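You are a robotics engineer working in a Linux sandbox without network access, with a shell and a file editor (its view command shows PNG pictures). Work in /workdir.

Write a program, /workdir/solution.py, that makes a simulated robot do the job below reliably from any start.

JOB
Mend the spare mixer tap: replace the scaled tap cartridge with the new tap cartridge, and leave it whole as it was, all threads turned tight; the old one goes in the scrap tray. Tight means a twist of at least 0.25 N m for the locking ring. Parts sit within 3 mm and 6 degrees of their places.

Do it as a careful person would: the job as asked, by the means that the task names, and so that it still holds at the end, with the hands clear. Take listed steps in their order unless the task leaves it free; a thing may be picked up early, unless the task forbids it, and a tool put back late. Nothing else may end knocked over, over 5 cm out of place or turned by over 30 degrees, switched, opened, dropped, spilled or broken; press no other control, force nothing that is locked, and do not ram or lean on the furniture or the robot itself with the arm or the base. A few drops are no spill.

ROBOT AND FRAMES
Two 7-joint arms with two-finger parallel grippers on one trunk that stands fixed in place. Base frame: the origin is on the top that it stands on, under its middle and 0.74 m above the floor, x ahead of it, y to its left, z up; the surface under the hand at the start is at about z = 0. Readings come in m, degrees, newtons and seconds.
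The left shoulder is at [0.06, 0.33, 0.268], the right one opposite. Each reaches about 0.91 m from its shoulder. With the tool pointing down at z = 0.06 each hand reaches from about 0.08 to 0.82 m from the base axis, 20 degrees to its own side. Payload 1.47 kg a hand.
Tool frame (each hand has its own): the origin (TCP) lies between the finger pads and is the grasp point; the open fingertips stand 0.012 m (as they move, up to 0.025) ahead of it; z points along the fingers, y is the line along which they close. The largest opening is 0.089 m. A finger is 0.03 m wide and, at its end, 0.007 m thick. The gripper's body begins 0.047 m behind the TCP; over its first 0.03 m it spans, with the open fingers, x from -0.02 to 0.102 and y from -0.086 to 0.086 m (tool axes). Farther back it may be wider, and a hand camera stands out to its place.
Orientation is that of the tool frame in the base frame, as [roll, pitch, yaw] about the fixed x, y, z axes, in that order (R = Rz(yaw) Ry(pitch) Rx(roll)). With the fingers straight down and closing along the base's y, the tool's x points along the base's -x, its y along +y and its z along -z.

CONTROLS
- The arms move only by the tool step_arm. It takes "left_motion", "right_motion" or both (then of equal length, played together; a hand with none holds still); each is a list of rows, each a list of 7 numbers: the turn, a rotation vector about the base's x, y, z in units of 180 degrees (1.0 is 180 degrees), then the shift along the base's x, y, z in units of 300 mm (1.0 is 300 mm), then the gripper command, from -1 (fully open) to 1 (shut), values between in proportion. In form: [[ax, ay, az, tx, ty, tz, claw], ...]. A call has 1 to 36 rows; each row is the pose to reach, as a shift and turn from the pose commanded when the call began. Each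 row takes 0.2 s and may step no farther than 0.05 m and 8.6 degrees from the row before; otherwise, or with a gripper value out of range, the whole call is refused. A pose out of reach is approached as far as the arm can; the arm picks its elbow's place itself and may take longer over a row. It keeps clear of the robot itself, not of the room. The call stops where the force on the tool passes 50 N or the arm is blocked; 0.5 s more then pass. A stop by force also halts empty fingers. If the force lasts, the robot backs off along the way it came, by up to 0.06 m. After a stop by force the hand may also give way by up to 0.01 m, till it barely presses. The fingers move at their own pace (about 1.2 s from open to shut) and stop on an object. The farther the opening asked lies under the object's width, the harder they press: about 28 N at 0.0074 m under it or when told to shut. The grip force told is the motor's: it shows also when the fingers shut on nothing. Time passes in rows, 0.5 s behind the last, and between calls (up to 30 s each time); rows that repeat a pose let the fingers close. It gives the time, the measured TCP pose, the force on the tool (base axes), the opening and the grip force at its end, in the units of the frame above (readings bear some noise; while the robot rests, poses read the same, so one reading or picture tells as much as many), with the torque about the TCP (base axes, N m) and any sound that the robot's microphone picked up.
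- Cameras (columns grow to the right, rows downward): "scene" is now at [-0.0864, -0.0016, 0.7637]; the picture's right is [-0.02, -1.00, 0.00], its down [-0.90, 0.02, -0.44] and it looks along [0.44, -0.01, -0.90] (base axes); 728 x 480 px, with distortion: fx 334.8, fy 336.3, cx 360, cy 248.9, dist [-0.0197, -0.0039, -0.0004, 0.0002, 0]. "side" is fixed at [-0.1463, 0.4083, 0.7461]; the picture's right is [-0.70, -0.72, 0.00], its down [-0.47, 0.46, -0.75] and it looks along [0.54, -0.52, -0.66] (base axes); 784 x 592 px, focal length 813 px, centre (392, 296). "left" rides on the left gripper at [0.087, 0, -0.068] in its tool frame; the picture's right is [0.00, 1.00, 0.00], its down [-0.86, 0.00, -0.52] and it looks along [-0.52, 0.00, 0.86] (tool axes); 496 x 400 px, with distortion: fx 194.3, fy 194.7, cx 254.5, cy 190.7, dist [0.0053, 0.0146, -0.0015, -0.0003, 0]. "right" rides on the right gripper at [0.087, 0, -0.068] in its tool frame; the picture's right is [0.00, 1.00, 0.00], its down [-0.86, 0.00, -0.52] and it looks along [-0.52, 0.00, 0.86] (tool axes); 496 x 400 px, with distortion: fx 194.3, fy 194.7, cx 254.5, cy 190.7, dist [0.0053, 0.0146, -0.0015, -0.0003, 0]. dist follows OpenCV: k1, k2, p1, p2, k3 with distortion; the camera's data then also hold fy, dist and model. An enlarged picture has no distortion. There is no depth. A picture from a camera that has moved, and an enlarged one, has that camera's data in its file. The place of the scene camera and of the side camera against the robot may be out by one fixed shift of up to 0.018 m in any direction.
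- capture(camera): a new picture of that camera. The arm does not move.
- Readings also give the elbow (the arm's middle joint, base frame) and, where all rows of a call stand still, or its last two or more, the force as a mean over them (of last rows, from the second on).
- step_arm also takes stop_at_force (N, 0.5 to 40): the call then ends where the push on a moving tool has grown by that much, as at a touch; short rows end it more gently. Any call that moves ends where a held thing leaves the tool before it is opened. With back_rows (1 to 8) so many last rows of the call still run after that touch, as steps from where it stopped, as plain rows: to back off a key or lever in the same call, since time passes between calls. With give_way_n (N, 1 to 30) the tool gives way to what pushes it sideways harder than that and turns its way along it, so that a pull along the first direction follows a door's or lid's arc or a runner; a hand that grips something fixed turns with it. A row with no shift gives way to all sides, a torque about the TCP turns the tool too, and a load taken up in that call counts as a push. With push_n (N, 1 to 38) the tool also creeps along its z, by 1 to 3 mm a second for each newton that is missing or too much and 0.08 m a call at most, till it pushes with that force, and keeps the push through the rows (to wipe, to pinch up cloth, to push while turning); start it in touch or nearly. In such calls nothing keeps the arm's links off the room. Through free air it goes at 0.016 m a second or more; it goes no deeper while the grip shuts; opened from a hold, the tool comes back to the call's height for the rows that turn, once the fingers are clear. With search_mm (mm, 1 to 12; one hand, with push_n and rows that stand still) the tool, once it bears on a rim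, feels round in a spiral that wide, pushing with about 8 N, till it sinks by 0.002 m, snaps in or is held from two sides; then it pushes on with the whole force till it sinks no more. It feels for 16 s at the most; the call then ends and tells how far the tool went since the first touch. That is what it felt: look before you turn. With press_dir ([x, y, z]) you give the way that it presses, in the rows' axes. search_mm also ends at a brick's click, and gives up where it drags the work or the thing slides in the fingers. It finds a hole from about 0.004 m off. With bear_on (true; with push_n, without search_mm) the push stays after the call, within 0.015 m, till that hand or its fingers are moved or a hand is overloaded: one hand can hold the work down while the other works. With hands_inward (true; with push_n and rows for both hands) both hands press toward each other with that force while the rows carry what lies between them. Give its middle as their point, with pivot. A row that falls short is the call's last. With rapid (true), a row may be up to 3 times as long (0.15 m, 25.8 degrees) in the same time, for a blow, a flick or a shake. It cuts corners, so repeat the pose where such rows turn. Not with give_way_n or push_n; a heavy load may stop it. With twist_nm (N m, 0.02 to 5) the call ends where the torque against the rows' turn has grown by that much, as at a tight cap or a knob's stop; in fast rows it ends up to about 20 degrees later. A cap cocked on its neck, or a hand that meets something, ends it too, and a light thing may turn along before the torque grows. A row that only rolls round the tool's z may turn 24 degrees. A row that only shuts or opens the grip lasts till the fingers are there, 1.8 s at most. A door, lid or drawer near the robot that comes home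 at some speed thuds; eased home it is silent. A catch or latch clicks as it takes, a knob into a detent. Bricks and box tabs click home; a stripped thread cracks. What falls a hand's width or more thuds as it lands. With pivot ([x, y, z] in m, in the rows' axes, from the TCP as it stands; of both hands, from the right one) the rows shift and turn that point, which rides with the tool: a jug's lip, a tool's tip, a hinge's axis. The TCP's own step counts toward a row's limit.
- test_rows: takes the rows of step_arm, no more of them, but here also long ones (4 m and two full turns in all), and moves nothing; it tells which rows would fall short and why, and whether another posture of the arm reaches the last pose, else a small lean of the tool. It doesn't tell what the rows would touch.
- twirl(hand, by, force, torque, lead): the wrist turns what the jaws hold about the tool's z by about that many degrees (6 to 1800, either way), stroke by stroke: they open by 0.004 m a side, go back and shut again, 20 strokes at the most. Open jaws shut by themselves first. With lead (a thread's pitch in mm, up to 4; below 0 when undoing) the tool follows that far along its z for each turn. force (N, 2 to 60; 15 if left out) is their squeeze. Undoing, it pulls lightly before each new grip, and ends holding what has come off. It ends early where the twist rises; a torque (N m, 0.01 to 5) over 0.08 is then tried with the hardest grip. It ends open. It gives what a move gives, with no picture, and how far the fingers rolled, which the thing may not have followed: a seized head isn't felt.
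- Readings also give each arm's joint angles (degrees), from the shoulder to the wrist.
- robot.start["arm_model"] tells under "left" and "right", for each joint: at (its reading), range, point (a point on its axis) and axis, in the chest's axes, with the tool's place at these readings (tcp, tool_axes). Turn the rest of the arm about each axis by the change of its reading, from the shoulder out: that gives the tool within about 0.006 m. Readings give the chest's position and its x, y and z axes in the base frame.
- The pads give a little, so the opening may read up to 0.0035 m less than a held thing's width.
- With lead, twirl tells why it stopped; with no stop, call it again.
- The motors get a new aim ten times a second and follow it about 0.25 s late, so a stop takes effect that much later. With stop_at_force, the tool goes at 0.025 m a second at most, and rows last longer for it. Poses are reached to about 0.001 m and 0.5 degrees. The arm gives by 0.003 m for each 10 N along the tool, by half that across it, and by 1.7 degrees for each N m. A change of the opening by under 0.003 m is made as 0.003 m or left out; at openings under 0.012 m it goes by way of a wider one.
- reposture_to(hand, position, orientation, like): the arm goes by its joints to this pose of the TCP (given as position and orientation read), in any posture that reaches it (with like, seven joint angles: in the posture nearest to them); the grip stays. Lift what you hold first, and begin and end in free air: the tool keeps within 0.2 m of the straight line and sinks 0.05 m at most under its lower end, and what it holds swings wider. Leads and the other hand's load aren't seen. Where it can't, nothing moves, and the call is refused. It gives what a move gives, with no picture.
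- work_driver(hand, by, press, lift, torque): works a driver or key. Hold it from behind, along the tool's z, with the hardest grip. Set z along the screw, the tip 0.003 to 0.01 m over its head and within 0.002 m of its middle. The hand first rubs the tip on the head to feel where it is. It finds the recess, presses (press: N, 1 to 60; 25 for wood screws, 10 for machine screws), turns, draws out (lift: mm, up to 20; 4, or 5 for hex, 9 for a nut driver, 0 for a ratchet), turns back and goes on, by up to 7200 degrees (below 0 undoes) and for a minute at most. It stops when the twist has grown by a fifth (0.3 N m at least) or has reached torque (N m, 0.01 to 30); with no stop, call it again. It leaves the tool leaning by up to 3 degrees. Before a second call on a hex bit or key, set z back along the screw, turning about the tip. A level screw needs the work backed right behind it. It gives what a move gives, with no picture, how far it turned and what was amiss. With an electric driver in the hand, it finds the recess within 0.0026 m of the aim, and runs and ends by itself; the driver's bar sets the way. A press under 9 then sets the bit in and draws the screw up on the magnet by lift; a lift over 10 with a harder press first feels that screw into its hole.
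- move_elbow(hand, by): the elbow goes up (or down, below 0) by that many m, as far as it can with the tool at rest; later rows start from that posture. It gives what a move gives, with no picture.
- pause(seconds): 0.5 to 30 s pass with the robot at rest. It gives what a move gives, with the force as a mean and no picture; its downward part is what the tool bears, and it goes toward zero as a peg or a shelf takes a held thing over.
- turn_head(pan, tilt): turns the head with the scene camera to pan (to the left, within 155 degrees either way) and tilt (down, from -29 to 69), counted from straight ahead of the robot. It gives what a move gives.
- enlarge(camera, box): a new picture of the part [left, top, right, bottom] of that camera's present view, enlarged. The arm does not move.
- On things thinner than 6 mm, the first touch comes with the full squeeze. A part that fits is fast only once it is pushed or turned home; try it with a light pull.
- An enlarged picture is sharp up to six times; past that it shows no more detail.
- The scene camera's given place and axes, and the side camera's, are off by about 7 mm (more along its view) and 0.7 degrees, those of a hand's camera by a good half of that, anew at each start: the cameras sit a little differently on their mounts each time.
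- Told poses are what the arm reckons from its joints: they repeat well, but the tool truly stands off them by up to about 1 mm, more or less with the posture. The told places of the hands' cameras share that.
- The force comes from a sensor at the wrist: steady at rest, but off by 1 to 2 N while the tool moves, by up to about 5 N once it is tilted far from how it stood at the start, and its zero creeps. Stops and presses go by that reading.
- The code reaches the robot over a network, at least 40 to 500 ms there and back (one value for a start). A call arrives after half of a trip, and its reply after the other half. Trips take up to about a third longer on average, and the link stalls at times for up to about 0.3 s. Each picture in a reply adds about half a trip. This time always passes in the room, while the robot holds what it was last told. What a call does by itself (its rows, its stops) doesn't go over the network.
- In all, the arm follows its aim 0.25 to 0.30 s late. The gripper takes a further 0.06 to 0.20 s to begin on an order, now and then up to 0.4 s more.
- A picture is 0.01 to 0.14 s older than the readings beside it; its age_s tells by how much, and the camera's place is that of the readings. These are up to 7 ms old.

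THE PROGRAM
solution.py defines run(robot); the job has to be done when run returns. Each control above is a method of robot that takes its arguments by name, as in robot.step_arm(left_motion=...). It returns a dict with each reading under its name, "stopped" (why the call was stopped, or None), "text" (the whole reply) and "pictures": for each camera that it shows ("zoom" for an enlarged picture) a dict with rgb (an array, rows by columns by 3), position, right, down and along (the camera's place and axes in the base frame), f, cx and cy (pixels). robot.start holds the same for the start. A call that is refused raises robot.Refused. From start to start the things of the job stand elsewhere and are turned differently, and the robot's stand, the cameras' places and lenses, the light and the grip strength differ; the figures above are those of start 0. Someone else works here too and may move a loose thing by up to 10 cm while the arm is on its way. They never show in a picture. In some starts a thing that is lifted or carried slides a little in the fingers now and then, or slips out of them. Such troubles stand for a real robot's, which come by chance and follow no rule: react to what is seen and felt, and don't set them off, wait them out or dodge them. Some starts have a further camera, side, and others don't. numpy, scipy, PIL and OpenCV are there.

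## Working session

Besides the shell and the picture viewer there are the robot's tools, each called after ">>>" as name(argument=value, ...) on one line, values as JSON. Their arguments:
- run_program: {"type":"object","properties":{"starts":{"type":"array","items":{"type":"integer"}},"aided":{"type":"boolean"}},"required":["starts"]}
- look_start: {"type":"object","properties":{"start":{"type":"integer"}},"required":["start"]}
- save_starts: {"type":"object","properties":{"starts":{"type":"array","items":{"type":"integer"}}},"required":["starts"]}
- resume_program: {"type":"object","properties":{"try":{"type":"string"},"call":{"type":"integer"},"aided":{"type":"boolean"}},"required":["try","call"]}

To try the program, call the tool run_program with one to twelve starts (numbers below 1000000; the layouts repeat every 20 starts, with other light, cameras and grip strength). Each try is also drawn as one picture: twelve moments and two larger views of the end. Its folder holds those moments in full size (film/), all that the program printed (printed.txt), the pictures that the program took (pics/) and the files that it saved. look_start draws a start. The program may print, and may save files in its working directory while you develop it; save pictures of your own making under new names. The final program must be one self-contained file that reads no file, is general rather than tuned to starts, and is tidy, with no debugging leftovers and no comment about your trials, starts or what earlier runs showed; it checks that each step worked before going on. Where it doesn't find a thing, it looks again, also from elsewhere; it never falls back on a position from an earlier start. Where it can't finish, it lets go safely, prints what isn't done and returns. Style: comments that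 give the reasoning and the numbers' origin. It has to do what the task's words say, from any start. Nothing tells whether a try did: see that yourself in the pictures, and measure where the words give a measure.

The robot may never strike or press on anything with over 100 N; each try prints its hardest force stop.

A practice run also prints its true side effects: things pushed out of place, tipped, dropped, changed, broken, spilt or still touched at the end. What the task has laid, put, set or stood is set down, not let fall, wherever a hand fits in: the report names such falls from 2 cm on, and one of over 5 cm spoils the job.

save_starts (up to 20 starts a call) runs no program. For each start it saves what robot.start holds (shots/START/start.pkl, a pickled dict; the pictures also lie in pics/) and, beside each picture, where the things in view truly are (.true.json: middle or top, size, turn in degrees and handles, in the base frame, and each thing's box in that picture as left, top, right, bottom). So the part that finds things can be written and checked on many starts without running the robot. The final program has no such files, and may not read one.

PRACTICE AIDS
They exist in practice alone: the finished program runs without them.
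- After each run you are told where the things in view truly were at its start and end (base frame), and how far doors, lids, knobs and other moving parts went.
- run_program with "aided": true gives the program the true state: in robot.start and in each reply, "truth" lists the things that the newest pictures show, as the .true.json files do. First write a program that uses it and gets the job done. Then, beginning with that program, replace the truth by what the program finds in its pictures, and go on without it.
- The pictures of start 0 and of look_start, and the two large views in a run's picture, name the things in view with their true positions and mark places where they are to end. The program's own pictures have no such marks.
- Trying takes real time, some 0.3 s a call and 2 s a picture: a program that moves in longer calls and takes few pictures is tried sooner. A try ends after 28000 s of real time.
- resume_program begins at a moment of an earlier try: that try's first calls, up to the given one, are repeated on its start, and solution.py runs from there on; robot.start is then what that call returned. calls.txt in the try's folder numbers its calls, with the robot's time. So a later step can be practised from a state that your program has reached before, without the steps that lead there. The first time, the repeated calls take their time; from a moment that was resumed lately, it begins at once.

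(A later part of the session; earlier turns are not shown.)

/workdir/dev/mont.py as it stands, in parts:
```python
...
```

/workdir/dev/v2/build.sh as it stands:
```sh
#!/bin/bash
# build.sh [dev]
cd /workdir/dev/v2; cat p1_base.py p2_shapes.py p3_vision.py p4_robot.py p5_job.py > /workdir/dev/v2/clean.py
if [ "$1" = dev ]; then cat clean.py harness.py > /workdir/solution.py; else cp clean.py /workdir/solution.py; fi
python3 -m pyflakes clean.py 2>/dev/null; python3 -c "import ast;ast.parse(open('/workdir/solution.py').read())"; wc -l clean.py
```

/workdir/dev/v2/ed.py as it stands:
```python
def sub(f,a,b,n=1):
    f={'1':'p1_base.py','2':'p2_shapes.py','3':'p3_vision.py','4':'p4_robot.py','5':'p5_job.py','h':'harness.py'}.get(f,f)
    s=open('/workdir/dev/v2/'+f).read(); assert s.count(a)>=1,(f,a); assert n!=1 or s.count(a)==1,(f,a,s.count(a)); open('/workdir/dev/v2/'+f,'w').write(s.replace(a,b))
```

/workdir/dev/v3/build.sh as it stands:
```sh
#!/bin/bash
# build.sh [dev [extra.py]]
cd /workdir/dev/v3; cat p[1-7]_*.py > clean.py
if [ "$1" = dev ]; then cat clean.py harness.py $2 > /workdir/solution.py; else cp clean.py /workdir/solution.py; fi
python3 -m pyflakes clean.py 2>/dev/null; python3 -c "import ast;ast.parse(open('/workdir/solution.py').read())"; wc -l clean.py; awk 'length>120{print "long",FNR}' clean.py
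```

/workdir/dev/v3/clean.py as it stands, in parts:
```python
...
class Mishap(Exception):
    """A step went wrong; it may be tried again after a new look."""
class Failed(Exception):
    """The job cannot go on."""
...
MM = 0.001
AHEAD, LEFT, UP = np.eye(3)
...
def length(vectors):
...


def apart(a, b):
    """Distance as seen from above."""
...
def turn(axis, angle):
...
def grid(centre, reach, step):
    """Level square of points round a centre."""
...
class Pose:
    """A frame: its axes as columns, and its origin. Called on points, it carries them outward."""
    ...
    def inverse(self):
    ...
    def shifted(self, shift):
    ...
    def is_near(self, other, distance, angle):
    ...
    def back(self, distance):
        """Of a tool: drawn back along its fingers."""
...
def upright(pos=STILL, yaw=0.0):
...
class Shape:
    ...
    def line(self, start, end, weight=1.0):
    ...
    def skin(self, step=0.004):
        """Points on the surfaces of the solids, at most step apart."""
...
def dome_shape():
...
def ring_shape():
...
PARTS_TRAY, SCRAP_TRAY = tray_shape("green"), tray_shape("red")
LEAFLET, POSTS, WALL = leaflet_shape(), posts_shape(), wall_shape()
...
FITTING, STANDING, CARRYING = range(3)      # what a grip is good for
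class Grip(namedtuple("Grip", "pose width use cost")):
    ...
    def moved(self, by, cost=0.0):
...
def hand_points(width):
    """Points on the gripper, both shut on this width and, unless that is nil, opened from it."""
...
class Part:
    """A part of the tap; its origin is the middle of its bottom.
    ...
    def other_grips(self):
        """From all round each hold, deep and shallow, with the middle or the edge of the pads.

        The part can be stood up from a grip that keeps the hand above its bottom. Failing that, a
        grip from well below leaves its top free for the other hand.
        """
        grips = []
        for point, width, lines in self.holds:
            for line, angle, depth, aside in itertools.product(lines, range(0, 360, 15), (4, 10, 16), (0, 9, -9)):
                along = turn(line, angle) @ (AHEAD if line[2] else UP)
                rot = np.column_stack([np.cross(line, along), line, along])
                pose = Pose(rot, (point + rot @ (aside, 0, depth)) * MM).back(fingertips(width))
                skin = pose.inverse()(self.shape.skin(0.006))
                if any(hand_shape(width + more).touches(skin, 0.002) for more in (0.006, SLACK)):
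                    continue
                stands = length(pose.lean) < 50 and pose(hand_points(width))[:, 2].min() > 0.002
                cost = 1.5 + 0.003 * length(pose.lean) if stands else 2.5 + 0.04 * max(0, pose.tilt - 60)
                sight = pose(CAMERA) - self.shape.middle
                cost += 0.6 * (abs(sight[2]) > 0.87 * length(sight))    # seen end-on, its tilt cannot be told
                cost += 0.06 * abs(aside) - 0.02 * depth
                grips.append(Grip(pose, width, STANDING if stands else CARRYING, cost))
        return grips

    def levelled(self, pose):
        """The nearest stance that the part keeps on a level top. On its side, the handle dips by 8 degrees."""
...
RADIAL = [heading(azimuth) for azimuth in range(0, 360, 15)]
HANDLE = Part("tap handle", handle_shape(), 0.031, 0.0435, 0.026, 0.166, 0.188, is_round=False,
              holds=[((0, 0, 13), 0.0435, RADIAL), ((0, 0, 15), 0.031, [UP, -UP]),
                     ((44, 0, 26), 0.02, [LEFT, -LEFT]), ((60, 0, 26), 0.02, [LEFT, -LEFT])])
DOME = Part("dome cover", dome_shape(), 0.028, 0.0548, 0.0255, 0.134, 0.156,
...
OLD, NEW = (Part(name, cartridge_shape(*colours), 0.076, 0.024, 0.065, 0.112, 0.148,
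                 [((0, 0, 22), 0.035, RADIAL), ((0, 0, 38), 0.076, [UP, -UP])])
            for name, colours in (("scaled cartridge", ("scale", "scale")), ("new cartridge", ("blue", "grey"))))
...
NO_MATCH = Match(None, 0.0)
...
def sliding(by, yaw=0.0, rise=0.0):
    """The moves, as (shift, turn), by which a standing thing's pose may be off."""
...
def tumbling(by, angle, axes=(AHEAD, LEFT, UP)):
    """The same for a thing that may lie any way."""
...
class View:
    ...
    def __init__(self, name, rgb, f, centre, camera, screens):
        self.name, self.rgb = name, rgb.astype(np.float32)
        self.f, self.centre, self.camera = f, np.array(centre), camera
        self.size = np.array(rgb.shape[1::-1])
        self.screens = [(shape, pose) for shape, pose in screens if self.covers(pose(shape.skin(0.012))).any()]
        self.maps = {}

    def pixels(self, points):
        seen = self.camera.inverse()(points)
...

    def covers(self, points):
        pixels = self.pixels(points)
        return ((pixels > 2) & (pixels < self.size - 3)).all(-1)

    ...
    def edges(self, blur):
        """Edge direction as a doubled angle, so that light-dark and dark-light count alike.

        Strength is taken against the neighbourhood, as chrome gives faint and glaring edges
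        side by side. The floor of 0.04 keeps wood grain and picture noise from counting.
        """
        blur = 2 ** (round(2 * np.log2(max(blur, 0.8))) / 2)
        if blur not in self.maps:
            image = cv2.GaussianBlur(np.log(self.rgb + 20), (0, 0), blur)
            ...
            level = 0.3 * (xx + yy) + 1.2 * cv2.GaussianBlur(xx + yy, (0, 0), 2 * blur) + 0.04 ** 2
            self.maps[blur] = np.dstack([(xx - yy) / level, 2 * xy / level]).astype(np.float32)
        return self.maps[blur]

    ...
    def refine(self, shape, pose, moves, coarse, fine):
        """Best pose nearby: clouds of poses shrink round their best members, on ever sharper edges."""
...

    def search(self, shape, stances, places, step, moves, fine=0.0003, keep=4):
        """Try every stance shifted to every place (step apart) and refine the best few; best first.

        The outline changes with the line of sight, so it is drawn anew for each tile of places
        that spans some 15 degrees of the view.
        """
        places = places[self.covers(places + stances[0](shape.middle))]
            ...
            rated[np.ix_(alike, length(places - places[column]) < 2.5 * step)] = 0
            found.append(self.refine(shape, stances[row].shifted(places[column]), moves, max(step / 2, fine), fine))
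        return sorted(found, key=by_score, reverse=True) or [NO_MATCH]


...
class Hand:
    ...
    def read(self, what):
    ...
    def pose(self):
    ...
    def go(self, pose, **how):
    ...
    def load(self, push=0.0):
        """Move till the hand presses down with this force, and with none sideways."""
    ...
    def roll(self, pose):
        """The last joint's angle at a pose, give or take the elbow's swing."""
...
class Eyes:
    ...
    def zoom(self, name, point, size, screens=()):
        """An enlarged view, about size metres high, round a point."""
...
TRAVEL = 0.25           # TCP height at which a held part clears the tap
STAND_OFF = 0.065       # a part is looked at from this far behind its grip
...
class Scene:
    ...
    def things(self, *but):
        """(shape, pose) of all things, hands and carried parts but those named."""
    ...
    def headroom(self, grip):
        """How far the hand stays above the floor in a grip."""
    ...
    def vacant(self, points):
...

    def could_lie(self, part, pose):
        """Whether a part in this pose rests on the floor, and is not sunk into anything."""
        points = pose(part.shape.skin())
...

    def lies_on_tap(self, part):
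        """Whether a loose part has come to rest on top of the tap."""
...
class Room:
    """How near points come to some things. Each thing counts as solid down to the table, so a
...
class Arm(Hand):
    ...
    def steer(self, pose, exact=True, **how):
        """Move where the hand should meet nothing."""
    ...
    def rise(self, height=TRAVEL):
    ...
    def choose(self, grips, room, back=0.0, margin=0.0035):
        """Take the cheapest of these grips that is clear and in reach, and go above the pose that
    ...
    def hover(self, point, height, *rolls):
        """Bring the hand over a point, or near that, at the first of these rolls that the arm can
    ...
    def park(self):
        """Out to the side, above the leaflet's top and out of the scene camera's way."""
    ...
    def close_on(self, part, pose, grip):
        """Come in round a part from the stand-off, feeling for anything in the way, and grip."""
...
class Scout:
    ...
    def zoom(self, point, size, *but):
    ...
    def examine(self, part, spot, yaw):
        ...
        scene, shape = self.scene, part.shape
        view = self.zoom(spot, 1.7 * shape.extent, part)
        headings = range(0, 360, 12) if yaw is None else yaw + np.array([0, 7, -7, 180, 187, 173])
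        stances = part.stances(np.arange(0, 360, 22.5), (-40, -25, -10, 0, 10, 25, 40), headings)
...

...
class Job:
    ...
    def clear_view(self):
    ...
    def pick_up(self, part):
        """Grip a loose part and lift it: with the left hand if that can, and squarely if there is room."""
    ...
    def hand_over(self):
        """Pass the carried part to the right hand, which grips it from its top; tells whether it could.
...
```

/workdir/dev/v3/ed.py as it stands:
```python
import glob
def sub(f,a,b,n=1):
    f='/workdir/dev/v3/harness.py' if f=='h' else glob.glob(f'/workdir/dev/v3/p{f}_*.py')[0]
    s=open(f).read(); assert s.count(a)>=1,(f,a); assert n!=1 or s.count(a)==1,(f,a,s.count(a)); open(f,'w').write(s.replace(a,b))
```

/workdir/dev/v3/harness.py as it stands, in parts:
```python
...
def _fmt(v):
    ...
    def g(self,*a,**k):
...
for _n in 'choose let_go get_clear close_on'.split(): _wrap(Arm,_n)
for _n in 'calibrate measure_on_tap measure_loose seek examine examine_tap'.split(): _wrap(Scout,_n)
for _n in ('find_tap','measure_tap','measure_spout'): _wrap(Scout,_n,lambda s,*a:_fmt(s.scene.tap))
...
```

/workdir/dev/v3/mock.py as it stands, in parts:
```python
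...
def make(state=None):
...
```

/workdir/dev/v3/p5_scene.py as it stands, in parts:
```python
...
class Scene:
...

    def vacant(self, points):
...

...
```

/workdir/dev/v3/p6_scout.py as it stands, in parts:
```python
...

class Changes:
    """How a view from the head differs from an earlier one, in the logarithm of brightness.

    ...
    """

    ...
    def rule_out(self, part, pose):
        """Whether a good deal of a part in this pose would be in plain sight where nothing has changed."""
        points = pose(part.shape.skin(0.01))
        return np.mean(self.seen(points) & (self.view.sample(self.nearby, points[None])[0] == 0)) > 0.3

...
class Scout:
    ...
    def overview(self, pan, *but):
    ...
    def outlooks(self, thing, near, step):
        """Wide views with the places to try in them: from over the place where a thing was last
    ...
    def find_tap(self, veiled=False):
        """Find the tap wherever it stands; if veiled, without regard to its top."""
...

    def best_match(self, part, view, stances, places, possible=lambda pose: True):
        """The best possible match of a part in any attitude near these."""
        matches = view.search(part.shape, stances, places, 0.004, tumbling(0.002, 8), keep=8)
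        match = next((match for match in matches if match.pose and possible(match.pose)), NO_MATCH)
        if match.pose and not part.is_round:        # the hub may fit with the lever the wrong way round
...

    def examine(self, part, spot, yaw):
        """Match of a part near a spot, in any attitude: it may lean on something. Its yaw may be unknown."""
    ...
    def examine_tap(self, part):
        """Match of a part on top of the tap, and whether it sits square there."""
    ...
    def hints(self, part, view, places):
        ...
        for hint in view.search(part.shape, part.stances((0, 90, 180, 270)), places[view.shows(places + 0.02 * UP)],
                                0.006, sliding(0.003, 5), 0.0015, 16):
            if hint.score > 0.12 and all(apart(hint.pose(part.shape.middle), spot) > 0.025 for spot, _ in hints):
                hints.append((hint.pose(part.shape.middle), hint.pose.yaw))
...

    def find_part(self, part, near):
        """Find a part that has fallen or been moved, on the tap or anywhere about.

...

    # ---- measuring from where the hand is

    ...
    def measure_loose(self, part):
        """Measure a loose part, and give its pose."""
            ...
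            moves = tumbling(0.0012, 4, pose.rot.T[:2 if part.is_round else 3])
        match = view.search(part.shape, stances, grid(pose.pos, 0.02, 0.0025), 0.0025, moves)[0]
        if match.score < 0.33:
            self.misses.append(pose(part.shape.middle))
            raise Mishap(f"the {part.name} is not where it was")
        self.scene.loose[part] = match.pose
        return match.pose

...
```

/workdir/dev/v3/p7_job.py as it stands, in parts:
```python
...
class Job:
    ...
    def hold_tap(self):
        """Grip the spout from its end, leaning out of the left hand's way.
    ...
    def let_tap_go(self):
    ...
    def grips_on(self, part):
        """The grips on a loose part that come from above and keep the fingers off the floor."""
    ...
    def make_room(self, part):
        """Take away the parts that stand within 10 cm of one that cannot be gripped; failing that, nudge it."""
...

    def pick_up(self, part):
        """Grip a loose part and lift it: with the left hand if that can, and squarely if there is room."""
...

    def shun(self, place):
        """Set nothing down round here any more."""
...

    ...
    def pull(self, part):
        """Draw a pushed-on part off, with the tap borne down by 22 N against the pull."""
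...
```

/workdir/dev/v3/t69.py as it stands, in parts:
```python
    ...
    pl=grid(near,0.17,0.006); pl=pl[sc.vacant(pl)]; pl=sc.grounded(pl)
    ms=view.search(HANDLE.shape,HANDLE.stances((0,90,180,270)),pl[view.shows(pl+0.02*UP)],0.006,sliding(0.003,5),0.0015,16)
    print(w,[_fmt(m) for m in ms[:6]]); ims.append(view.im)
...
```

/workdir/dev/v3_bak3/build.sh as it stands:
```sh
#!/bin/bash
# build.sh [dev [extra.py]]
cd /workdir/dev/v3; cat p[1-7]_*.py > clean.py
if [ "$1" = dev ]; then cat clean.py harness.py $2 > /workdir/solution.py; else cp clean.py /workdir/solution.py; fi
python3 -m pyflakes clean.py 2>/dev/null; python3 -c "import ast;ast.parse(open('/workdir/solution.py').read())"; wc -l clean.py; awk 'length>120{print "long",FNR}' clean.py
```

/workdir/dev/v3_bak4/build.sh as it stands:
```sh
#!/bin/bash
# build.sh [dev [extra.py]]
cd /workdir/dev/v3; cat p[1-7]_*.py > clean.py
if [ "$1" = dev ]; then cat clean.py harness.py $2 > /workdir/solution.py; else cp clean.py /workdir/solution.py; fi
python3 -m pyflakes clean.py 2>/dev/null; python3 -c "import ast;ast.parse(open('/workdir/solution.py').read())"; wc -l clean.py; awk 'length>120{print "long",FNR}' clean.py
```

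```bash
cd /workdir/dev/v3; diff -rq . ../v3_bak4 | grep -v pycache; cat > e1.py <<'E'
from ed import sub
# --- a part may touch the wall or the leaflet, but not sink into them
sub('5','''            vacant &= self.around[WALL].inverse()(points)[:, 0] < 0
''','''            vacant &= self.around[WALL].inverse()(points)[:, 0] < 0.015
''')
sub('5','''        """Which points are neither in the wall, nor under the leaflet, nor in a loose part."""
''','''        """Which points are neither in a loose part, nor more than 15 mm in the wall or under the leaflet."""
''')
sub('5','''            vacant &= length(points - pose(UP * part.height / 2)) > 0.018
''','''            vacant &= length(points - pose(UP * part.height / 2)) > 0.015
''')
sub('5','''        return (self.vacant(inner).all() and''','''        return (self.vacant(points).all() and''')
# --- grips across the faces of the ring and the dome
sub('2','''DOME = Part("dome cover", dome_shape(), 0.028, 0.0548, 0.0255, 0.134, 0.156, [((0, 0, 11), 0.0548, RADIAL)])
RING = Part("locking ring", ring_shape(), 0.018, 0.0476, 0.0245, 0.137, 0.156, [((0, 0, 8), 0.0476, RADIAL)])
''','''DOME = Part("dome cover", dome_shape(), 0.028, 0.0548, 0.0255, 0.134, 0.156,
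            [((0, 0, 11), 0.0548, RADIAL), ((0, 0, 14), 0.0276, [UP, -UP])])
RING = Part("locking ring", ring_shape(), 0.018, 0.0476, 0.0245, 0.137, 0.156,
            [((0, 0, 8), 0.0476, RADIAL), ((0, 0, 9), 0.018, [UP, -UP])])
''')
E
python3 e1.py; ./build.sh dev; python3 t69.py
cat > edge.py <<'E'
exec(open('/workdir/dev/v3/mock.py').read().split("if __name__")[0])
def scene():
    job=make(); sc=job.scene; sc.tap=upright(np.array([.3295,.085,0]),-85); sc.fitted=[OLD]
    sc.around.update({PARTS_TRAY:upright(np.array([.357,.3,0]),8.5),SCRAP_TRAY:upright(np.array([.35,-.22,0]),79),LEAFLET:upright(np.array([.51,0,0]),-95)})
    pl=grid(np.array([.3,.15,0]),.3,.01); job.bench=(pl,np.full(len(pl),0.2)); job.clear_view(); return job
for part in (RING,DOME,HANDLE):
  for yaw in (0,70,160,250):
    job=scene(); sc=job.scene; pose=upright(np.array([.36,.3,.004]),yaw)@part.levelled(Pose(turn(AHEAD,90)))
    sc.loose={part:pose}; t=time.time()
    try:
        job.pick_up(part); g=job.left.grip; gp=job.left.in_hand.inverse()
        print(part.name,yaw,_fmt(g),'tilt in part %.0f'%gp.tilt,end=' '); print('hand_over',g.use==CARRYING and job.hand_over(),job.right.grip and _fmt(job.right.grip),f'{time.time()-t:.1f}s')
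    except (Mishap,Failed) as e: print('ERR',e)
E
python3 edge.py
```

```text
Only in .: pen.py
Only in .: t69.py
2095 clean.py
506_left ['<(483.5,287.7,0.0|60.5,0.0) s=0.47>', '<(482.9,286.9,31.0|61.5,180.0) s=0.39>', '<(488.2,295.3,31.0|61.9,180.0) s=0.35>', '<(506.0,159.1,21.9|88.4,90.0) s=0.30>', '<(495.1,351.4,21.9|-117.3,90.0) s=0.23>', '<(498.8,272.4,21.9|46.0,90.0) s=0.21>']
  examine <(482.9,288.3,0.0|60.8,0.0) s=0.64>
515_left ['<(506.6,180.7,21.9|-93.9,90.0) s=0.61>', '<(506.6,180.6,21.9|-93.8,90.0) s=0.61>', '<(503.5,114.9,21.9|88.2,90.0) s=0.61>', '<(502.9,102.3,21.9|88.1,90.0) s=0.59>', '<(506.3,171.9,21.9|-93.9,90.0) s=0.58>', '<(501.6,73.0,21.9|88.4,90.0) s=0.57>']
  examine <None s=0.00>
526_left ['<(501.5,98.6,21.9|88.0,90.0) s=0.65>', '<(501.6,98.6,21.9|88.1,90.0) s=0.64>', '<(501.5,97.2,21.9|-93.7,90.0) s=0.59>', '<(501.4,97.1,21.9|-93.7,90.0) s=0.58>', '<(505.1,171.9,21.9|-94.0,90.0) s=0.58>', '<(505.2,171.9,21.9|-94.0,90.0) s=0.58>']
  examine <None s=0.00>
535_left ['<(494.1,-42.2,21.9|-93.2,90.0) s=0.62>', '<(494.5,-32.6,21.9|88.2,90.0) s=0.54>', '<(494.6,-30.3,21.9|88.3,90.0) s=0.53>', '<(494.5,-32.5,21.9|88.1,90.0) s=0.53>', '<(500.3,85.0,21.9|-94.0,90.0) s=0.48>', '<(500.9,99.7,21.9|88.1,90.0) s=0.47>']
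  examine <None s=0.00>
locking ring 0 <(360.0,304.4,33.8|-90.0,150.0) w=48 use=2 c=2.30> tilt in part 60 hand_over True <(350.0,-20.7,369.5|-0.0,105.0) w=48 use=0 c=0.00> 4.0s
locking ring 70 <(357.0,304.5,39.9|-16.0,158.9) w=48 use=2 c=2.98> tilt in part 75 hand_over True <(350.0,-23.3,369.2|0.0,120.0) w=48 use=0 c=0.00> 1.4s
locking ring 160 <(358.5,295.9,33.8|70.0,150.0) w=48 use=2 c=2.30> tilt in part 60 hand_over True <(350.0,-20.7,369.5|-0.0,105.0) w=48 use=0 c=0.00> 1.4s
locking ring 250 <(364.1,298.5,33.8|-20.0,150.0) w=48 use=2 c=2.90> tilt in part 60 hand_over True <(350.0,-20.7,369.5|-0.0,105.0) w=48 use=0 c=0.00> 1.4s
dome cover 0 <(360.0,305.8,36.4|-90.0,150.0) w=55 use=2 c=2.30> tilt in part 60 hand_over True <(350.0,-18.1,369.7|-0.0,105.0) w=55 use=0 c=0.00> 5.4s
dome cover 70 <(375.0,294.5,37.7|-20.0,135.0) w=55 use=1 c=2.88> tilt in part 135 hand_over False None 1.1s
dome cover 160 <(358.0,294.6,36.4|70.0,150.0) w=55 use=2 c=2.30> tilt in part 60 hand_over True <(350.0,-18.1,369.7|-0.0,105.0) w=55 use=0 c=0.00> 1.5s
dome cover 250 <(365.4,298.0,36.4|-20.0,150.0) w=55 use=2 c=2.90> tilt in part 60 hand_over True <(350.0,-18.1,369.7|0.0,105.0) w=55 use=0 c=0.00> 1.5s
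tap handle 0 <(325.6,319.2,35.9|-101.9,119.8) w=44 use=2 c=2.66> tilt in part 30 hand_over True <(350.0,-31.2,368.4|0.0,105.0) w=44 use=0 c=0.00> 4.1s
tap handle 70 <(348.6,270.1,34.4|70.0,172.0) w=31 use=2 c=3.41> tilt in part 90 hand_over True <(410.0,-19.6,378.1|0.0,135.0) w=20 use=1 c=1.18> 1.2s
tap handle 160 <(382.7,270.5,38.4|74.6,149.0) w=44 use=2 c=3.08> tilt in part 60 hand_over True <(350.0,-32.6,366.1|-0.0,105.0) w=44 use=0 c=0.00> 1.4s
tap handle 250 <(380.8,335.2,43.6|-25.7,153.6) w=44 use=2 c=3.13> tilt in part 75 hand_over True <(402.0,-47.4,341.2|-16.1,120.0) w=20 use=1 c=1.18> 1.2s
```

```bash
cd /workdir/dev/v3; cat > e2.py <<'E'
from ed import sub
# --- search: poses that cannot be are not refined
sub('3','''    def search(self, shape, stances, places, step, moves, fine=0.0003, keep=4):
        """Try every stance shifted to every place (step apart) and refine the best few; best first.
''','''    def search(self, shape, stances, places, step, moves, fine=0.0003, keep=4, possible=bool):
        """Try every stance shifted to every place (step apart) and refine the best few that are possible.
''')
sub('3','''        that spans some 15 degrees of the view.
''','''        that spans some 15 degrees of the view. Gives the matches, best first.
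''')
sub('3','''            found.append(self.refine(shape, stances[row].shifted(places[column]), moves, max(step / 2, fine), fine))
''','''            pose = stances[row].shifted(places[column])
            if possible(pose):
                found.append(self.refine(shape, pose, moves, max(step / 2, fine), fine))
''')
sub('6','''    def best_match(self, part, view, stances, places, possible=lambda pose: True):
        """The best possible match of a part in any attitude near these."""
        matches = view.search(part.shape, stances, places, 0.004, tumbling(0.002, 8), keep=8)
''','''    def best_match(self, part, view, stances, places, possible=bool):
        """The best possible match of a part in any attitude near these."""
        matches = view.search(part.shape, stances, places, 0.004, tumbling(0.002, 8), keep=8,
                              possible=functools.partial(self.scene.has_room, part))
''')
sub('6','''                                0.006, sliding(0.003, 5), 0.0015, 16):
''','''                                0.006, sliding(0.003, 5), 0.0015, 16, functools.partial(self.scene.has_room, part)):
''')
sub('5','''    def could_lie(self, part, pose):
''','''    def has_room(self, part, pose):
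        """The long straight edges of leaflet and wall fit a part that is sunk into them all too well."""
        return self.vacant(pose(part.shape.skin(0.01))).all()

    def could_lie(self, part, pose):
''')
sub('5','''        return (self.vacant(points).all() and''','''        return (self.has_room(part, pose) and''')
# --- the head's comparison comes first
sub('6','''        """Whether a good deal of a part in this pose would be in plain sight where nothing has changed."""
        points = pose(part.shape.skin(0.01))
''','''        """Whether a good deal of a part in this pose would be in plain sight where nothing has changed,
        although it did not stand there before."""
        if any(shape is part.shape and apart(pose.pos, first.pos) < 0.03 for shape, first in self.earlier.screens):
            return False
        points = pose(part.shape.skin(0.01))
''')
old=open('p6_scout.py').read(); a=old.index('    def find_part(self'); b=old.index('    # ---- measuring from where')
new='''    def find_on_table(self, part, near):
        """The best match of a fallen part, with its score halved if there is cause to doubt it.

        The head tells what has changed on the table, which gives hints and tells against chance
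        matches. A sure match counts at once, a fair one when four views have shown nothing better.
        """
        def judged(match):
            doubted = match.pose and (changes.rule_out(part, match.pose) or match.score <= SURE and any(
                apart(match.pose(part.shape.middle), miss) < 0.04 for miss in self.misses))
            return match._replace(score=match.score / 2) if doubted else match
        changes, best = Changes(self.first, self.overview(0, part)), NO_MATCH
        spots = [(spot, None) for spot in changes.spots(self.scene)]
        for count, (view, places) in enumerate(self.outlooks(part, near, 0.006)):
            hints = self.hints(part, view, places)
            if view.name == "scene":
                hints, spots = spots + hints, []
            for spot, yaw in hints:
                if view.name == "left" or self.left.hover(spot, 0.3, 0, -100, 100):
                    best = max(best, judged(self.examine(part, spot, yaw)), key=by_score)
                    if best.score > SURE:
                        return best
            if count >= 3 and best.score > FAIR:
                break
        return best

    def find_part(self, part, near):
        """Find a part that has fallen or been moved, on the tap or anywhere about."""
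        scene, on_tap, square = self.scene, NO_MATCH, False
        scene.loose.pop(part, None)
        if part in scene.fitted or apart(near, scene.tap.pos) < 0.1:
            self.find_tap(veiled=True)
            scene.fitted = [other for other in scene.fitted if other is not part]
            self.left.hover(scene.tap.pos, TRAVEL, self.left.roll(self.left.pose), -100, 100)
            on_tap, square = self.examine_tap(part)
        best = on_tap if on_tap.score > SURE else max(on_tap, self.find_on_table(part, near), key=by_score)
        if best.score < POOR:
            raise Failed(f"the {part.name} was not found")
        if square and best is on_tap:
            scene.fitted.append(part)
        else:
            scene.loose[part] = best.pose

'''
open('p6_scout.py','w').write(old[:a]+new+old[b:])
sub('6','''class Changes:
''','''SURE, FAIR, POOR = 0.45, 0.34, 0.26     # scores of a part that may lie any way; chance comes near POOR


class Changes:
''')
# --- a round part on its edge may face either way
sub('6','''        match = view.search(part.shape, stances, grid(pose.pos, 0.02, 0.0025), 0.0025, moves)[0]
        if match.score < 0.33:
''','''        match = view.search(part.shape, stances, grid(pose.pos, 0.02, 0.0025), 0.0025, moves)[0]
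        if match.score < 0.33 and part in (DOME, RING) and abs(pose.tilt - 90) < 1:     # on edge, its faces look alike
            stances = [upright(yaw=180) @ stance for stance in stances]
            match = view.search(part.shape, stances, grid(pose(UP * part.height), 0.02, 0.0025), 0.0025, moves)[0]
        if match.score < 0.33:
''')
sub('2','''                cost += 0.06 * abs(aside) - 0.02 * depth
''','''                cost += 0.06 * abs(aside) - 0.02 * depth - 0.7 * abs(line[2])
''')
sub('2','''        The part can be stood up from a grip that keeps the hand above its bottom. Failing that, a
        grip from well below leaves its top free for the other hand.
''','''        The part can be stood up from a grip that keeps the hand above its bottom. Failing that, a
        grip from well below, or one on its two faces, leaves its sides free for the other hand.
''')
# --- pick_up: bounded re-planning
old=open('p7_job.py').read(); a=old.index('    def pick_up(self'); b=old.index('    def shun(self')
new='''    def approach(self, part):
        """Bring a hand to the stand-off of a grip on a loose part: the left one if that can, and
        squarely if there is room. Gives hand and grip."""
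        scene, grips, on_tap = self.scene, self.grips_on(part), self.scene.lies_on_tap(part)
        if on_tap:      # the fingers reach round the tap's top, but must stay above its shoulder
            grips = [grip for grip in grips if grip.pose(hand_points(grip.width))[:, 2].min() > 0.134]
        for arm in scene.arms[:1] if on_tap else scene.arms:
            grip = arm.choose(grips, Room(scene.things(part, arm, on_tap and "tap")), STAND_OFF)
            if grip:
                arm.steer(grip.pose.back(STAND_OFF), rest=1)
                return arm, grip
            arm.park()
        if not on_tap:
            self.make_room(part)
        raise Mishap(f"the {part.name} lay where no hand could grip it")

    def pick_up(self, part):
        """Grip a loose part and lift it. If it has moved far, the grip is chosen anew."""
        scene, on_tap = self.scene, self.scene.lies_on_tap(part)
        if on_tap:
            self.hold_tap()     # the part may be jammed there
        else:
            self.let_tap_go()
        for _ in range(3):
            pose, (arm, grip) = scene.loose[part], self.approach(part)
            seen = self.scout.measure_loose(part) if arm is self.left else pose
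            if seen.is_near(pose, 0.012, 20):
                break
        else:
            raise Mishap(f"the views of the {part.name} do not agree")
        if pose.tilt < 1 and (arm is self.right or grip.use != FITTING):
            self.shun(pose.pos)
        grip = grip.moved(seen @ pose.inverse())
        arm.close_on(part, seen, grip.moved(upright(UP * max(0, MM - scene.headroom(grip)))))
        if on_tap:
            self.pull(part)
        arm.held = part
        del scene.loose[part]
        arm.rise()

'''
open('p7_job.py','w').write(old[:a]+new+old[b:])
E
python3 e2.py; ./build.sh dev
sed -i 's/0.0015,16)/0.0015,16,functools.partial(sc.has_room,HANDLE))/; s/near=np.array(\[.49,.3,0\]) if w\[:3\]==.506. else at(job.left.pose.pos,0)/near=np.array([.49,.2,0])/' t69.py; time python3 t69.py
cat >> edge.py <<'E'
print('forced face grips')
for part in (RING,DOME):
  keep=part.other_grips
  for yaw in (0,70,160,250):
    job=scene(); sc=job.scene; pose=upright(np.array([.36,.3,.004]),yaw)@part.levelled(Pose(turn(AHEAD,90)))
    sc.loose={part:pose}; t=time.time(); go=job.grips_on; job.grips_on=lambda p:[g for g in go(p) if g.width<0.03]
    try:
        job.pick_up(part); g=job.left.grip; gp=job.left.in_hand.inverse()
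        print(part.name,yaw,_fmt(g),'tilt in part %.0f'%gp.tilt,end=' '); print('hand_over',g.use==CARRYING and job.hand_over(),job.right.grip and _fmt(job.right.grip),f'{time.time()-t:.1f}s')
    except (Mishap,Failed) as e: print('ERR',e)
E
python3 edge.py
```

```text
2119 clean.py
506_left ['<(483.4,287.8,-0.0|60.5,0.0) s=0.47>', '<(482.8,286.7,31.0|61.5,180.0) s=0.40>', '<(488.3,295.4,31.0|62.0,180.0) s=0.35>', '<(446.3,191.2,21.9|-83.6,90.0) s=0.25>', '<(399.1,256.2,25.9|-168.7,90.0) s=0.24>', '<(495.0,351.4,21.9|-117.2,90.0) s=0.23>']
  examine <(482.9,288.2,0.0|60.9,0.0) s=0.64>
515_left ['<(483.1,287.9,0.0|60.0,0.0) s=0.41>', '<(483.4,296.0,31.0|60.0,180.0) s=0.38>', '<(483.4,296.1,31.0|60.1,180.0) s=0.36>', '<(445.3,99.0,21.9|82.8,90.0) s=0.29>', '<(454.5,167.1,21.9|-94.0,90.0) s=0.28>', '<(445.3,99.4,21.9|82.6,90.0) s=0.28>']
  examine <None s=0.00>
526_left ['<(482.4,287.4,0.0|60.2,0.0) s=0.41>', '<(484.4,301.5,31.0|60.2,180.0) s=0.37>', '<(482.0,284.2,31.0|65.7,180.0) s=0.35>', '<(441.8,91.9,21.9|80.5,90.0) s=0.31>', '<(456.3,182.7,21.9|-95.9,90.0) s=0.29>', '<(441.6,83.8,21.9|81.1,90.0) s=0.29>']
  examine <None s=0.00>
535_left ['<(481.1,282.4,31.0|67.4,180.0) s=0.35>', '<(482.5,287.4,0.0|60.0,0.0) s=0.35>', '<(483.9,310.7,31.0|58.0,180.0) s=0.29>', '<(440.1,84.2,21.9|80.4,90.0) s=0.23>', '<(439.6,77.3,21.9|80.7,90.0) s=0.23>', '<(450.6,161.1,21.9|-92.7,90.0) s=0.23>']
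  examine <None s=0.00>
locking ring 0 <(360.0,304.4,33.8|-90.0,150.0) w=48 use=2 c=2.30> tilt in part 60 hand_over True <(350.0,-20.7,369.5|-0.0,105.0) w=48 use=0 c=0.00> 4.4s
locking ring 70 <(360.0,300.0,36.6|70.0,180.0) w=18 use=2 c=2.68> tilt in part 90 hand_over True <(350.0,-17.0,374.9|90.0,135.0) w=48 use=0 c=0.00> 1.7s
locking ring 160 <(358.5,295.9,33.8|70.0,150.0) w=48 use=2 c=2.30> tilt in part 60 hand_over True <(350.0,-20.7,369.5|-0.0,105.0) w=48 use=0 c=0.00> 1.5s
locking ring 250 <(360.0,300.0,36.6|70.0,180.0) w=18 use=2 c=2.68> tilt in part 90 hand_over True <(350.0,-17.0,374.9|90.0,135.0) w=48 use=0 c=0.00> 1.7s
dome cover 0 <(360.0,305.8,36.4|-90.0,150.0) w=55 use=2 c=2.30> tilt in part 60 hand_over True <(350.0,-18.1,369.7|-0.0,105.0) w=55 use=0 c=0.00> 5.7s
dome cover 70 <(360.1,300.0,39.9|70.0,180.0) w=28 use=2 c=2.68> tilt in part 90 hand_over True <(350.0,-16.3,374.5|90.0,135.0) w=55 use=1 c=1.42> 1.7s
dome cover 160 <(358.0,294.6,36.4|70.0,150.0) w=55 use=2 c=2.30> tilt in part 60 hand_over True <(350.0,-18.1,369.7|-0.0,105.0) w=55 use=0 c=0.00> 1.6s
dome cover 250 <(359.9,300.0,39.9|70.0,180.0) w=28 use=2 c=2.68> tilt in part 90 hand_over True <(350.0,-16.3,374.5|90.0,135.0) w=55 use=1 c=1.42> 1.7s
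tap handle 0 <(328.0,300.5,34.4|-0.0,172.0) w=31 use=2 c=2.71> tilt in part 90 hand_over True <(410.0,-19.6,378.1|0.0,135.0) w=20 use=1 c=1.18> 4.5s
tap handle 70 <(348.6,270.1,34.4|70.0,172.0) w=31 use=2 c=2.71> tilt in part 90 hand_over True <(410.0,-19.6,378.1|0.0,135.0) w=20 use=1 c=1.18> 1.4s
tap handle 160 <(391.9,287.8,34.4|-20.0,173.0) w=31 use=2 c=2.71> tilt in part 90 hand_over True <(408.0,-30.6,367.1|-10.7,135.0) w=20 use=1 c=1.18> 1.5s
tap handle 250 <(372.2,331.9,34.4|70.0,173.0) w=31 use=2 c=2.71> tilt in part 90 hand_over True <(408.0,-30.6,367.1|-10.7,135.0) w=20 use=1 c=1.18> 1.4s
forced face grips
locking ring 0 <(360.0,300.0,36.6|-0.0,180.0) w=18 use=2 c=2.68> tilt in part 90 hand_over True <(350.0,-17.0,374.9|90.0,135.0) w=48 use=0 c=0.00> 1.6s
locking ring 70 <(360.0,300.0,36.6|70.0,180.0) w=18 use=2 c=2.68> tilt in part 90 hand_over True <(350.0,-17.0,374.9|90.0,135.0) w=48 use=0 c=0.00> 1.6s
locking ring 160 <(360.0,300.0,36.6|-20.0,180.0) w=18 use=2 c=2.68> tilt in part 90 hand_over True <(350.0,-17.0,374.9|90.0,135.0) w=48 use=0 c=0.00> 1.6s
locking ring 250 <(360.0,300.0,36.6|70.0,180.0) w=18 use=2 c=2.68> tilt in part 90 hand_over True <(350.0,-17.0,374.9|90.0,135.0) w=48 use=0 c=0.00> 1.7s
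dome cover 0 <(360.0,299.9,39.9|-0.0,180.0) w=28 use=2 c=2.68> tilt in part 90 hand_over True <(350.0,-16.3,374.5|90.0,135.0) w=55 use=1 c=1.42> 1.8s
dome cover 70 <(360.1,300.0,39.9|70.0,180.0) w=28 use=2 c=2.68> tilt in part 90 hand_over True <(350.0,-16.3,374.5|90.0,135.0) w=55 use=1 c=1.42> 1.8s
dome cover 160 <(360.0,300.1,39.9|-20.0,180.0) w=28 use=2 c=2.68> tilt in part 90 hand_over True <(350.0,-16.3,374.5|90.0,135.0) w=55 use=1 c=1.42> 1.8s
dome cover 250 <(359.9,300.0,39.9|70.0,180.0) w=28 use=2 c=2.68> tilt in part 90 hand_over True <(350.0,-16.3,374.5|90.0,135.0) w=55 use=1 c=1.42> 1.8s
real	1m3.812s
user	1m2.533s
sys	0m0.246s
```

```bash
cd /workdir/dev/v3; cat > e3.py <<'E'
from ed import sub
sub('2','- 0.7 * abs(line[2])','- 0.35 * abs(line[2])')
sub('6','(pan, 62))) > 1:','(pan, 62))) > 0.2:')
E
python3 e3.py; sed -i "s/'calibrate measure_on_tap measure_loose seek examine examine_tap'/'calibrate measure_on_tap measure_loose seek examine examine_tap find_on_table'/" harness.py; ls /workdir/runs/043_start69/raw004*.png; python3 -c "
import pickle
for k in (47,): print(pickle.load(open(f'/workdir/runs/043_start69/raw{k:04d}.pkl','rb'))['name'])"; echo "043_start69 412 HANDLE 47" > tr.txt; ./build.sh dev tr.py
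```

```text
/workdir/runs/043_start69/raw0042.png
/workdir/runs/043_start69/raw0043.png
/workdir/runs/043_start69/raw0047.png
scene
2119 clean.py
```

>>> resume_program(try="042_start69", call=453, aided=true)

```text
start 69: the program ran to its end; ended at 983 s after 33 calls; force stops 0; side effects: none; picture: runs/044_start69/film.png
truly, at the start (base frame, m): spare mixer tap middle [0.305, 0.041, 0.074], turned -76.0 degrees; new tap cartridge middle [0.382, 0.269, 0.042], turned -80.0 degrees; dome cover middle [0.298, 0.071, 0.148], turned -76.0 degrees; tap handle middle [0.306, 0.038, 0.182], turned -76.0 degrees; scrap tray top [0.292, -0.204, 0.004], turned -85.0 degrees; leaflet middle [0.563, -0.002, 0.133], turned -93.0 degrees; scrap tray middle [0.292, -0.204, 0.006], turned -85.0 degrees; parts tray middle [0.318, 0.314, 0.006], turned -80.0 degrees
truly, at the end (base frame, m): spare mixer tap middle [0.306, 0.042, 0.074], turned -76.0 degrees; new tap cartridge middle [0.299, 0.07, 0.15], turned -115.0 degrees; dome cover middle [0.299, 0.071, 0.148], turned -2.0 degrees; tap handle middle [0.162, -0.036, 0.016], turned -150.0 degrees; scaled tap cartridge middle [0.291, -0.2, 0.042], turned -150.0 degrees; scrap tray top [0.292, -0.204, 0.004], turned -85.0 degrees; parts tray middle [0.318, 0.314, 0.006], turned -80.0 degrees; scrap tray middle [0.292, -0.204, 0.006], turned -85.0 degrees
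ok tap handle
```

```bash
cd /workdir/dev/v3; grep -v '^ *\. ' /workdir/runs/044_start69/log.txt | cut -c1-150 | head -30; echo "034_start117 614 RING 18" > tr.txt; ./build.sh dev tr.py
```

```text
DROP tap handle
0 regroup(tap handle)
  1 l.get_clear()
  1 let_tap_go()
  1 r.get_clear()
  1 find_part(tap handle,[0.492, 0.3, -0.0])
    1 find_on_table(tap handle,[0.492, 0.3, -0.0])
      1 let_tap_go()
      ~ v0008 search <(451.0,111.7,21.9|87.5,90.0) s=0.48> 2nd 0.45 10.4s
      8 examine(tap handle,[0.468, 0.144, 0.022],87.53)
        ~ v0009 search <(507.0,190.6,43.8|-93.1,90.8) s=0.50> 2nd 0.48 5.7s
        ~ v0009 search <(506.7,191.0,59.1|-92.0,90.7) s=0.51> 2nd 0.47 0.7s
        ~ v0009 search <(507.6,193.2,22.3|-93.2,90.0) s=0.46> 2nd 0.40 0.1s
        -> <(506.5,191.2,69.6|-91.8,90.7) s=0.48>
      9 examine(tap handle,[0.5, 0.317, 0.016],60.56)
        ~ v0010 search <(482.6,288.2,0.2|61.1,0.6) s=0.66> 2nd 0.57 7.5s
        ~ v0010 search <(482.7,288.2,0.1|61.1,0.6) s=0.66> 2nd 0.17 0.7s
        ~ v0010 search <(482.8,288.5,0.0|61.1,0.0) s=0.66> 2nd 0.00 0.1s
        -> <(482.8,288.5,0.0|61.1,0.0) s=0.66>
      -> <(482.8,288.5,0.0|61.1,0.0) s=0.66>
    ->  FOUND tap handle (482.8,288.5,0.0|61.1,0.0)
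10 fetch(tap handle)
  10 pick_up(tap handle)
    10 let_tap_go()
    10 l.choose([442],Room,0.065)
      -> <(482.8,288.5,26.0|61.1,180.0) w=44 use=0 c=0.01>
    13 measure_loose(tap handle)
      ~ v0014 search <(482.9,288.9,0.0|61.2,0.0) s=0.67> 2nd 0.25 0.4s
      -> (482.9,288.9,0.0|61.2,0.0)
    14 l.close_on(tap handle,(482.9,288.9,0.0|61.2,0.0),<(482.9,288.9,26.0|61.2,180.0) w=44 use=0 c=0.01>)
2119 clean.py
```

>>> resume_program(try="034_start117", call=614, aided=true)

```text
start 117: the program ran to its end; ended at 2158 s after 143 calls; force stops 0; side effects: none; picture: runs/045_start117/film.png
truly, at the start (base frame, m): spare mixer tap middle [0.272, -0.056, 0.074], turned -100.0 degrees; new tap cartridge middle [0.351, 0.161, 0.042], turned -98.0 degrees; dome cover middle [0.277, -0.026, 0.148], turned -100.0 degrees; tap handle middle [0.271, -0.059, 0.182], turned -100.0 degrees; scrap tray top [0.303, -0.32, 0.004], turned -63.0 degrees; parts tray middle [0.304, 0.223, 0.006], turned -98.0 degrees; leaflet middle [0.562, -0.142, 0.133], turned -92.0 degrees; scrap tray middle [0.303, -0.32, 0.006], turned -63.0 degrees
truly, at the end (base frame, m): spare mixer tap middle [0.272, -0.056, 0.074], turned -100.0 degrees; new tap cartridge middle [0.329, 0.17, 0.042], turned 168.0 degrees; locking ring middle [0.41, 0.019, 0.009], turned -118.0 degrees; dome cover middle [0.151, 0.04, 0.014], turned 26.0 degrees; tap handle middle [0.453, -0.204, 0.021], turned -98.0 degrees; scaled tap cartridge middle [0.277, -0.026, 0.15], turned -100.0 degrees; scrap tray top [0.303, -0.32, 0.004], turned -63.0 degrees; scrap tray middle [0.303, -0.32, 0.006], turned -63.0 degrees; parts tray middle [0.304, 0.223, 0.006], turned -98.0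 degrees
ok locking ring
```

```bash
cd /workdir/runs/044_start69; python3 /workdir/dev/v3/brief.py 045 | cut -c1-600; python3 /workdir/dev/mont.py 3 620 v0008.jpg v0009.jpg v0010.jpg
```

```text
045_start117 
  D locking ; 39:F(453,12,24/90)=T(457,19,24/90) ; 62:locking ring lay where no hand could gr ; 73:F(462,26,24/90)=T(457,19,24/90) ; hand_ ; 116:F(411,22,0/0)=T(411,21,9/0) ; ok
```

View /workdir/pics/a.png

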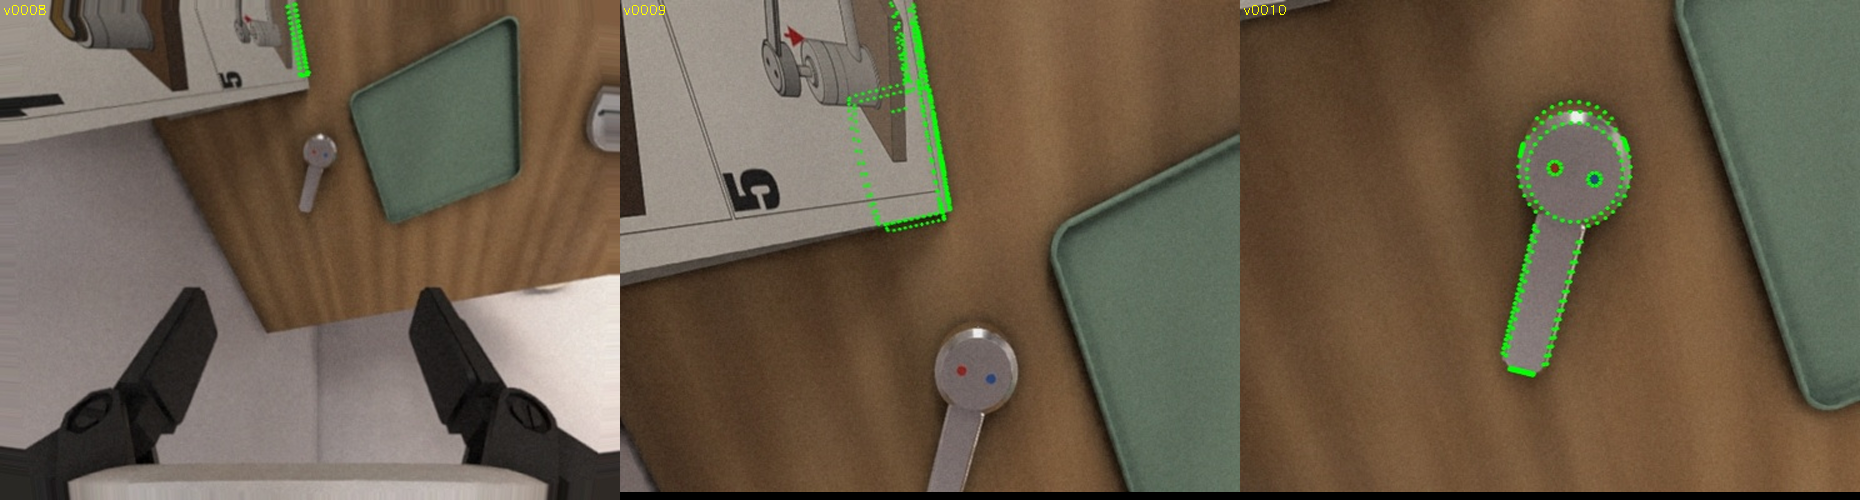

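```bash
cd /workdir/dev/v3; cat > e4.py <<'E'
from ed import sub
sub('3','''        self.maps = {}

    def pixels''','''        self.maps, self.trust = {}, 1       # trust: how much the edges count, pixel by pixel

    def pixels''')
sub('3','''    def covers(self, points):
''','''    def ground(self):
        """For each pixel, the point where its line of sight meets the plane of the table."""
        plane = (np.dstack(np.meshgrid(*map(np.arange, self.size))) - self.centre) / self.f
        rays = plane @ self.camera.rot.T[:2] + self.camera.rot[:, 2]
        return self.camera.pos - rays * self.camera.pos[2] / np.minimum(rays[..., 2:], -0.01)

    def covers(self, points):
''')
sub('3','''            self.maps[blur] = np.dstack([(xx - yy) / level, 2 * xy / level]).astype(np.float32)
''','''            self.maps[blur] = np.dstack(np.array([xx - yy, 2 * xy]) * self.trust / level).astype(np.float32)
''')
old=open('p5_scene.py').read(); a=old.index('    def vacant(self'); b=old.index('    def has_room(self')
new='''    def vacant(self, points, leeway=0.015):
        """Which points are neither in a loose part, nor by more than leeway in the wall or under the
        leaflet. That leans back by 27 degrees, and a falling part may shift it."""
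        vacant = np.ones(points.shape[:-1], bool)
        if WALL in self.around:
            vacant &= self.around[WALL].inverse()(points)[..., 0] < leeway
        if LEAFLET in self.around:
            x, y, z = np.moveaxis(self.around[LEAFLET].inverse()(points), -1, 0)
            vacant &= (np.abs(x) > 0.225 - leeway) | (y < 0.51 * z + leeway) | (y > 0.17)
        for part, pose in self.loose.items():
            vacant &= length(points - pose(UP * part.height / 2)) > 0.015
        return vacant

'''
open('p5_scene.py','w').write(old[:a]+new+old[b:])
sub('5','''        """The long straight edges of leaflet and wall fit a part that is sunk into them all too well."""
''','')
sub('6','''    def best_match(self, part''','''    def wary(self, view):
        """The view with the edges on and round leaflet and wall counting half: their straight lines
        on grey fit a handle on its side all too well."""
        view.trust = 0.5 + 0.5 * self.scene.vacant(view.ground(), -0.01)
        return view

    def best_match(self, part''')
sub('6','''        view = self.zoom(spot, 1.7 * shape.extent, part)
''','''        view = self.wary(self.zoom(spot, 1.7 * shape.extent, part))
''')
sub('6','''            hints = self.hints(part, view, places)
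''','''            hints = self.hints(part, self.wary(view), places)
''')
E
python3 e4.py; ./build.sh dev; cd /workdir/runs; grep -h ' examine(' 034_start103/log.txt | head -3; grep -c ' examine(' 034_*/log.txt 03[5-9]*/log.txt 04[0145]*/log.txt
```

```text
2131 clean.py
    64 examine(new cartridge,(309.6,368.1,21.5|19.5,90.0))
      101 examine(new cartridge,(427.9,-171.6,0.0|-1.6,0.0))
    121 examine(new cartridge,(411.5,390.3,0.0|2.7,0.0))
034_start100/log.txt:22
034_start101/log.txt:10
034_start103/log.txt:12
034_start105/log.txt:58
034_start106/log.txt:7
034_start108/log.txt:100
034_start111/log.txt:338
034_start114/log.txt:42
034_start117/log.txt:94
034_start119/log.txt:10
035_start108/log.txt:90
036_start108/log.txt:15
037_start103/log.txt:7
038_start103/log.txt:7
039_start103/log.txt:7
040_start117/log.txt:11
041_start111/log.txt:1
044_start69/log.txt:2
045_start117/log.txt:4
```

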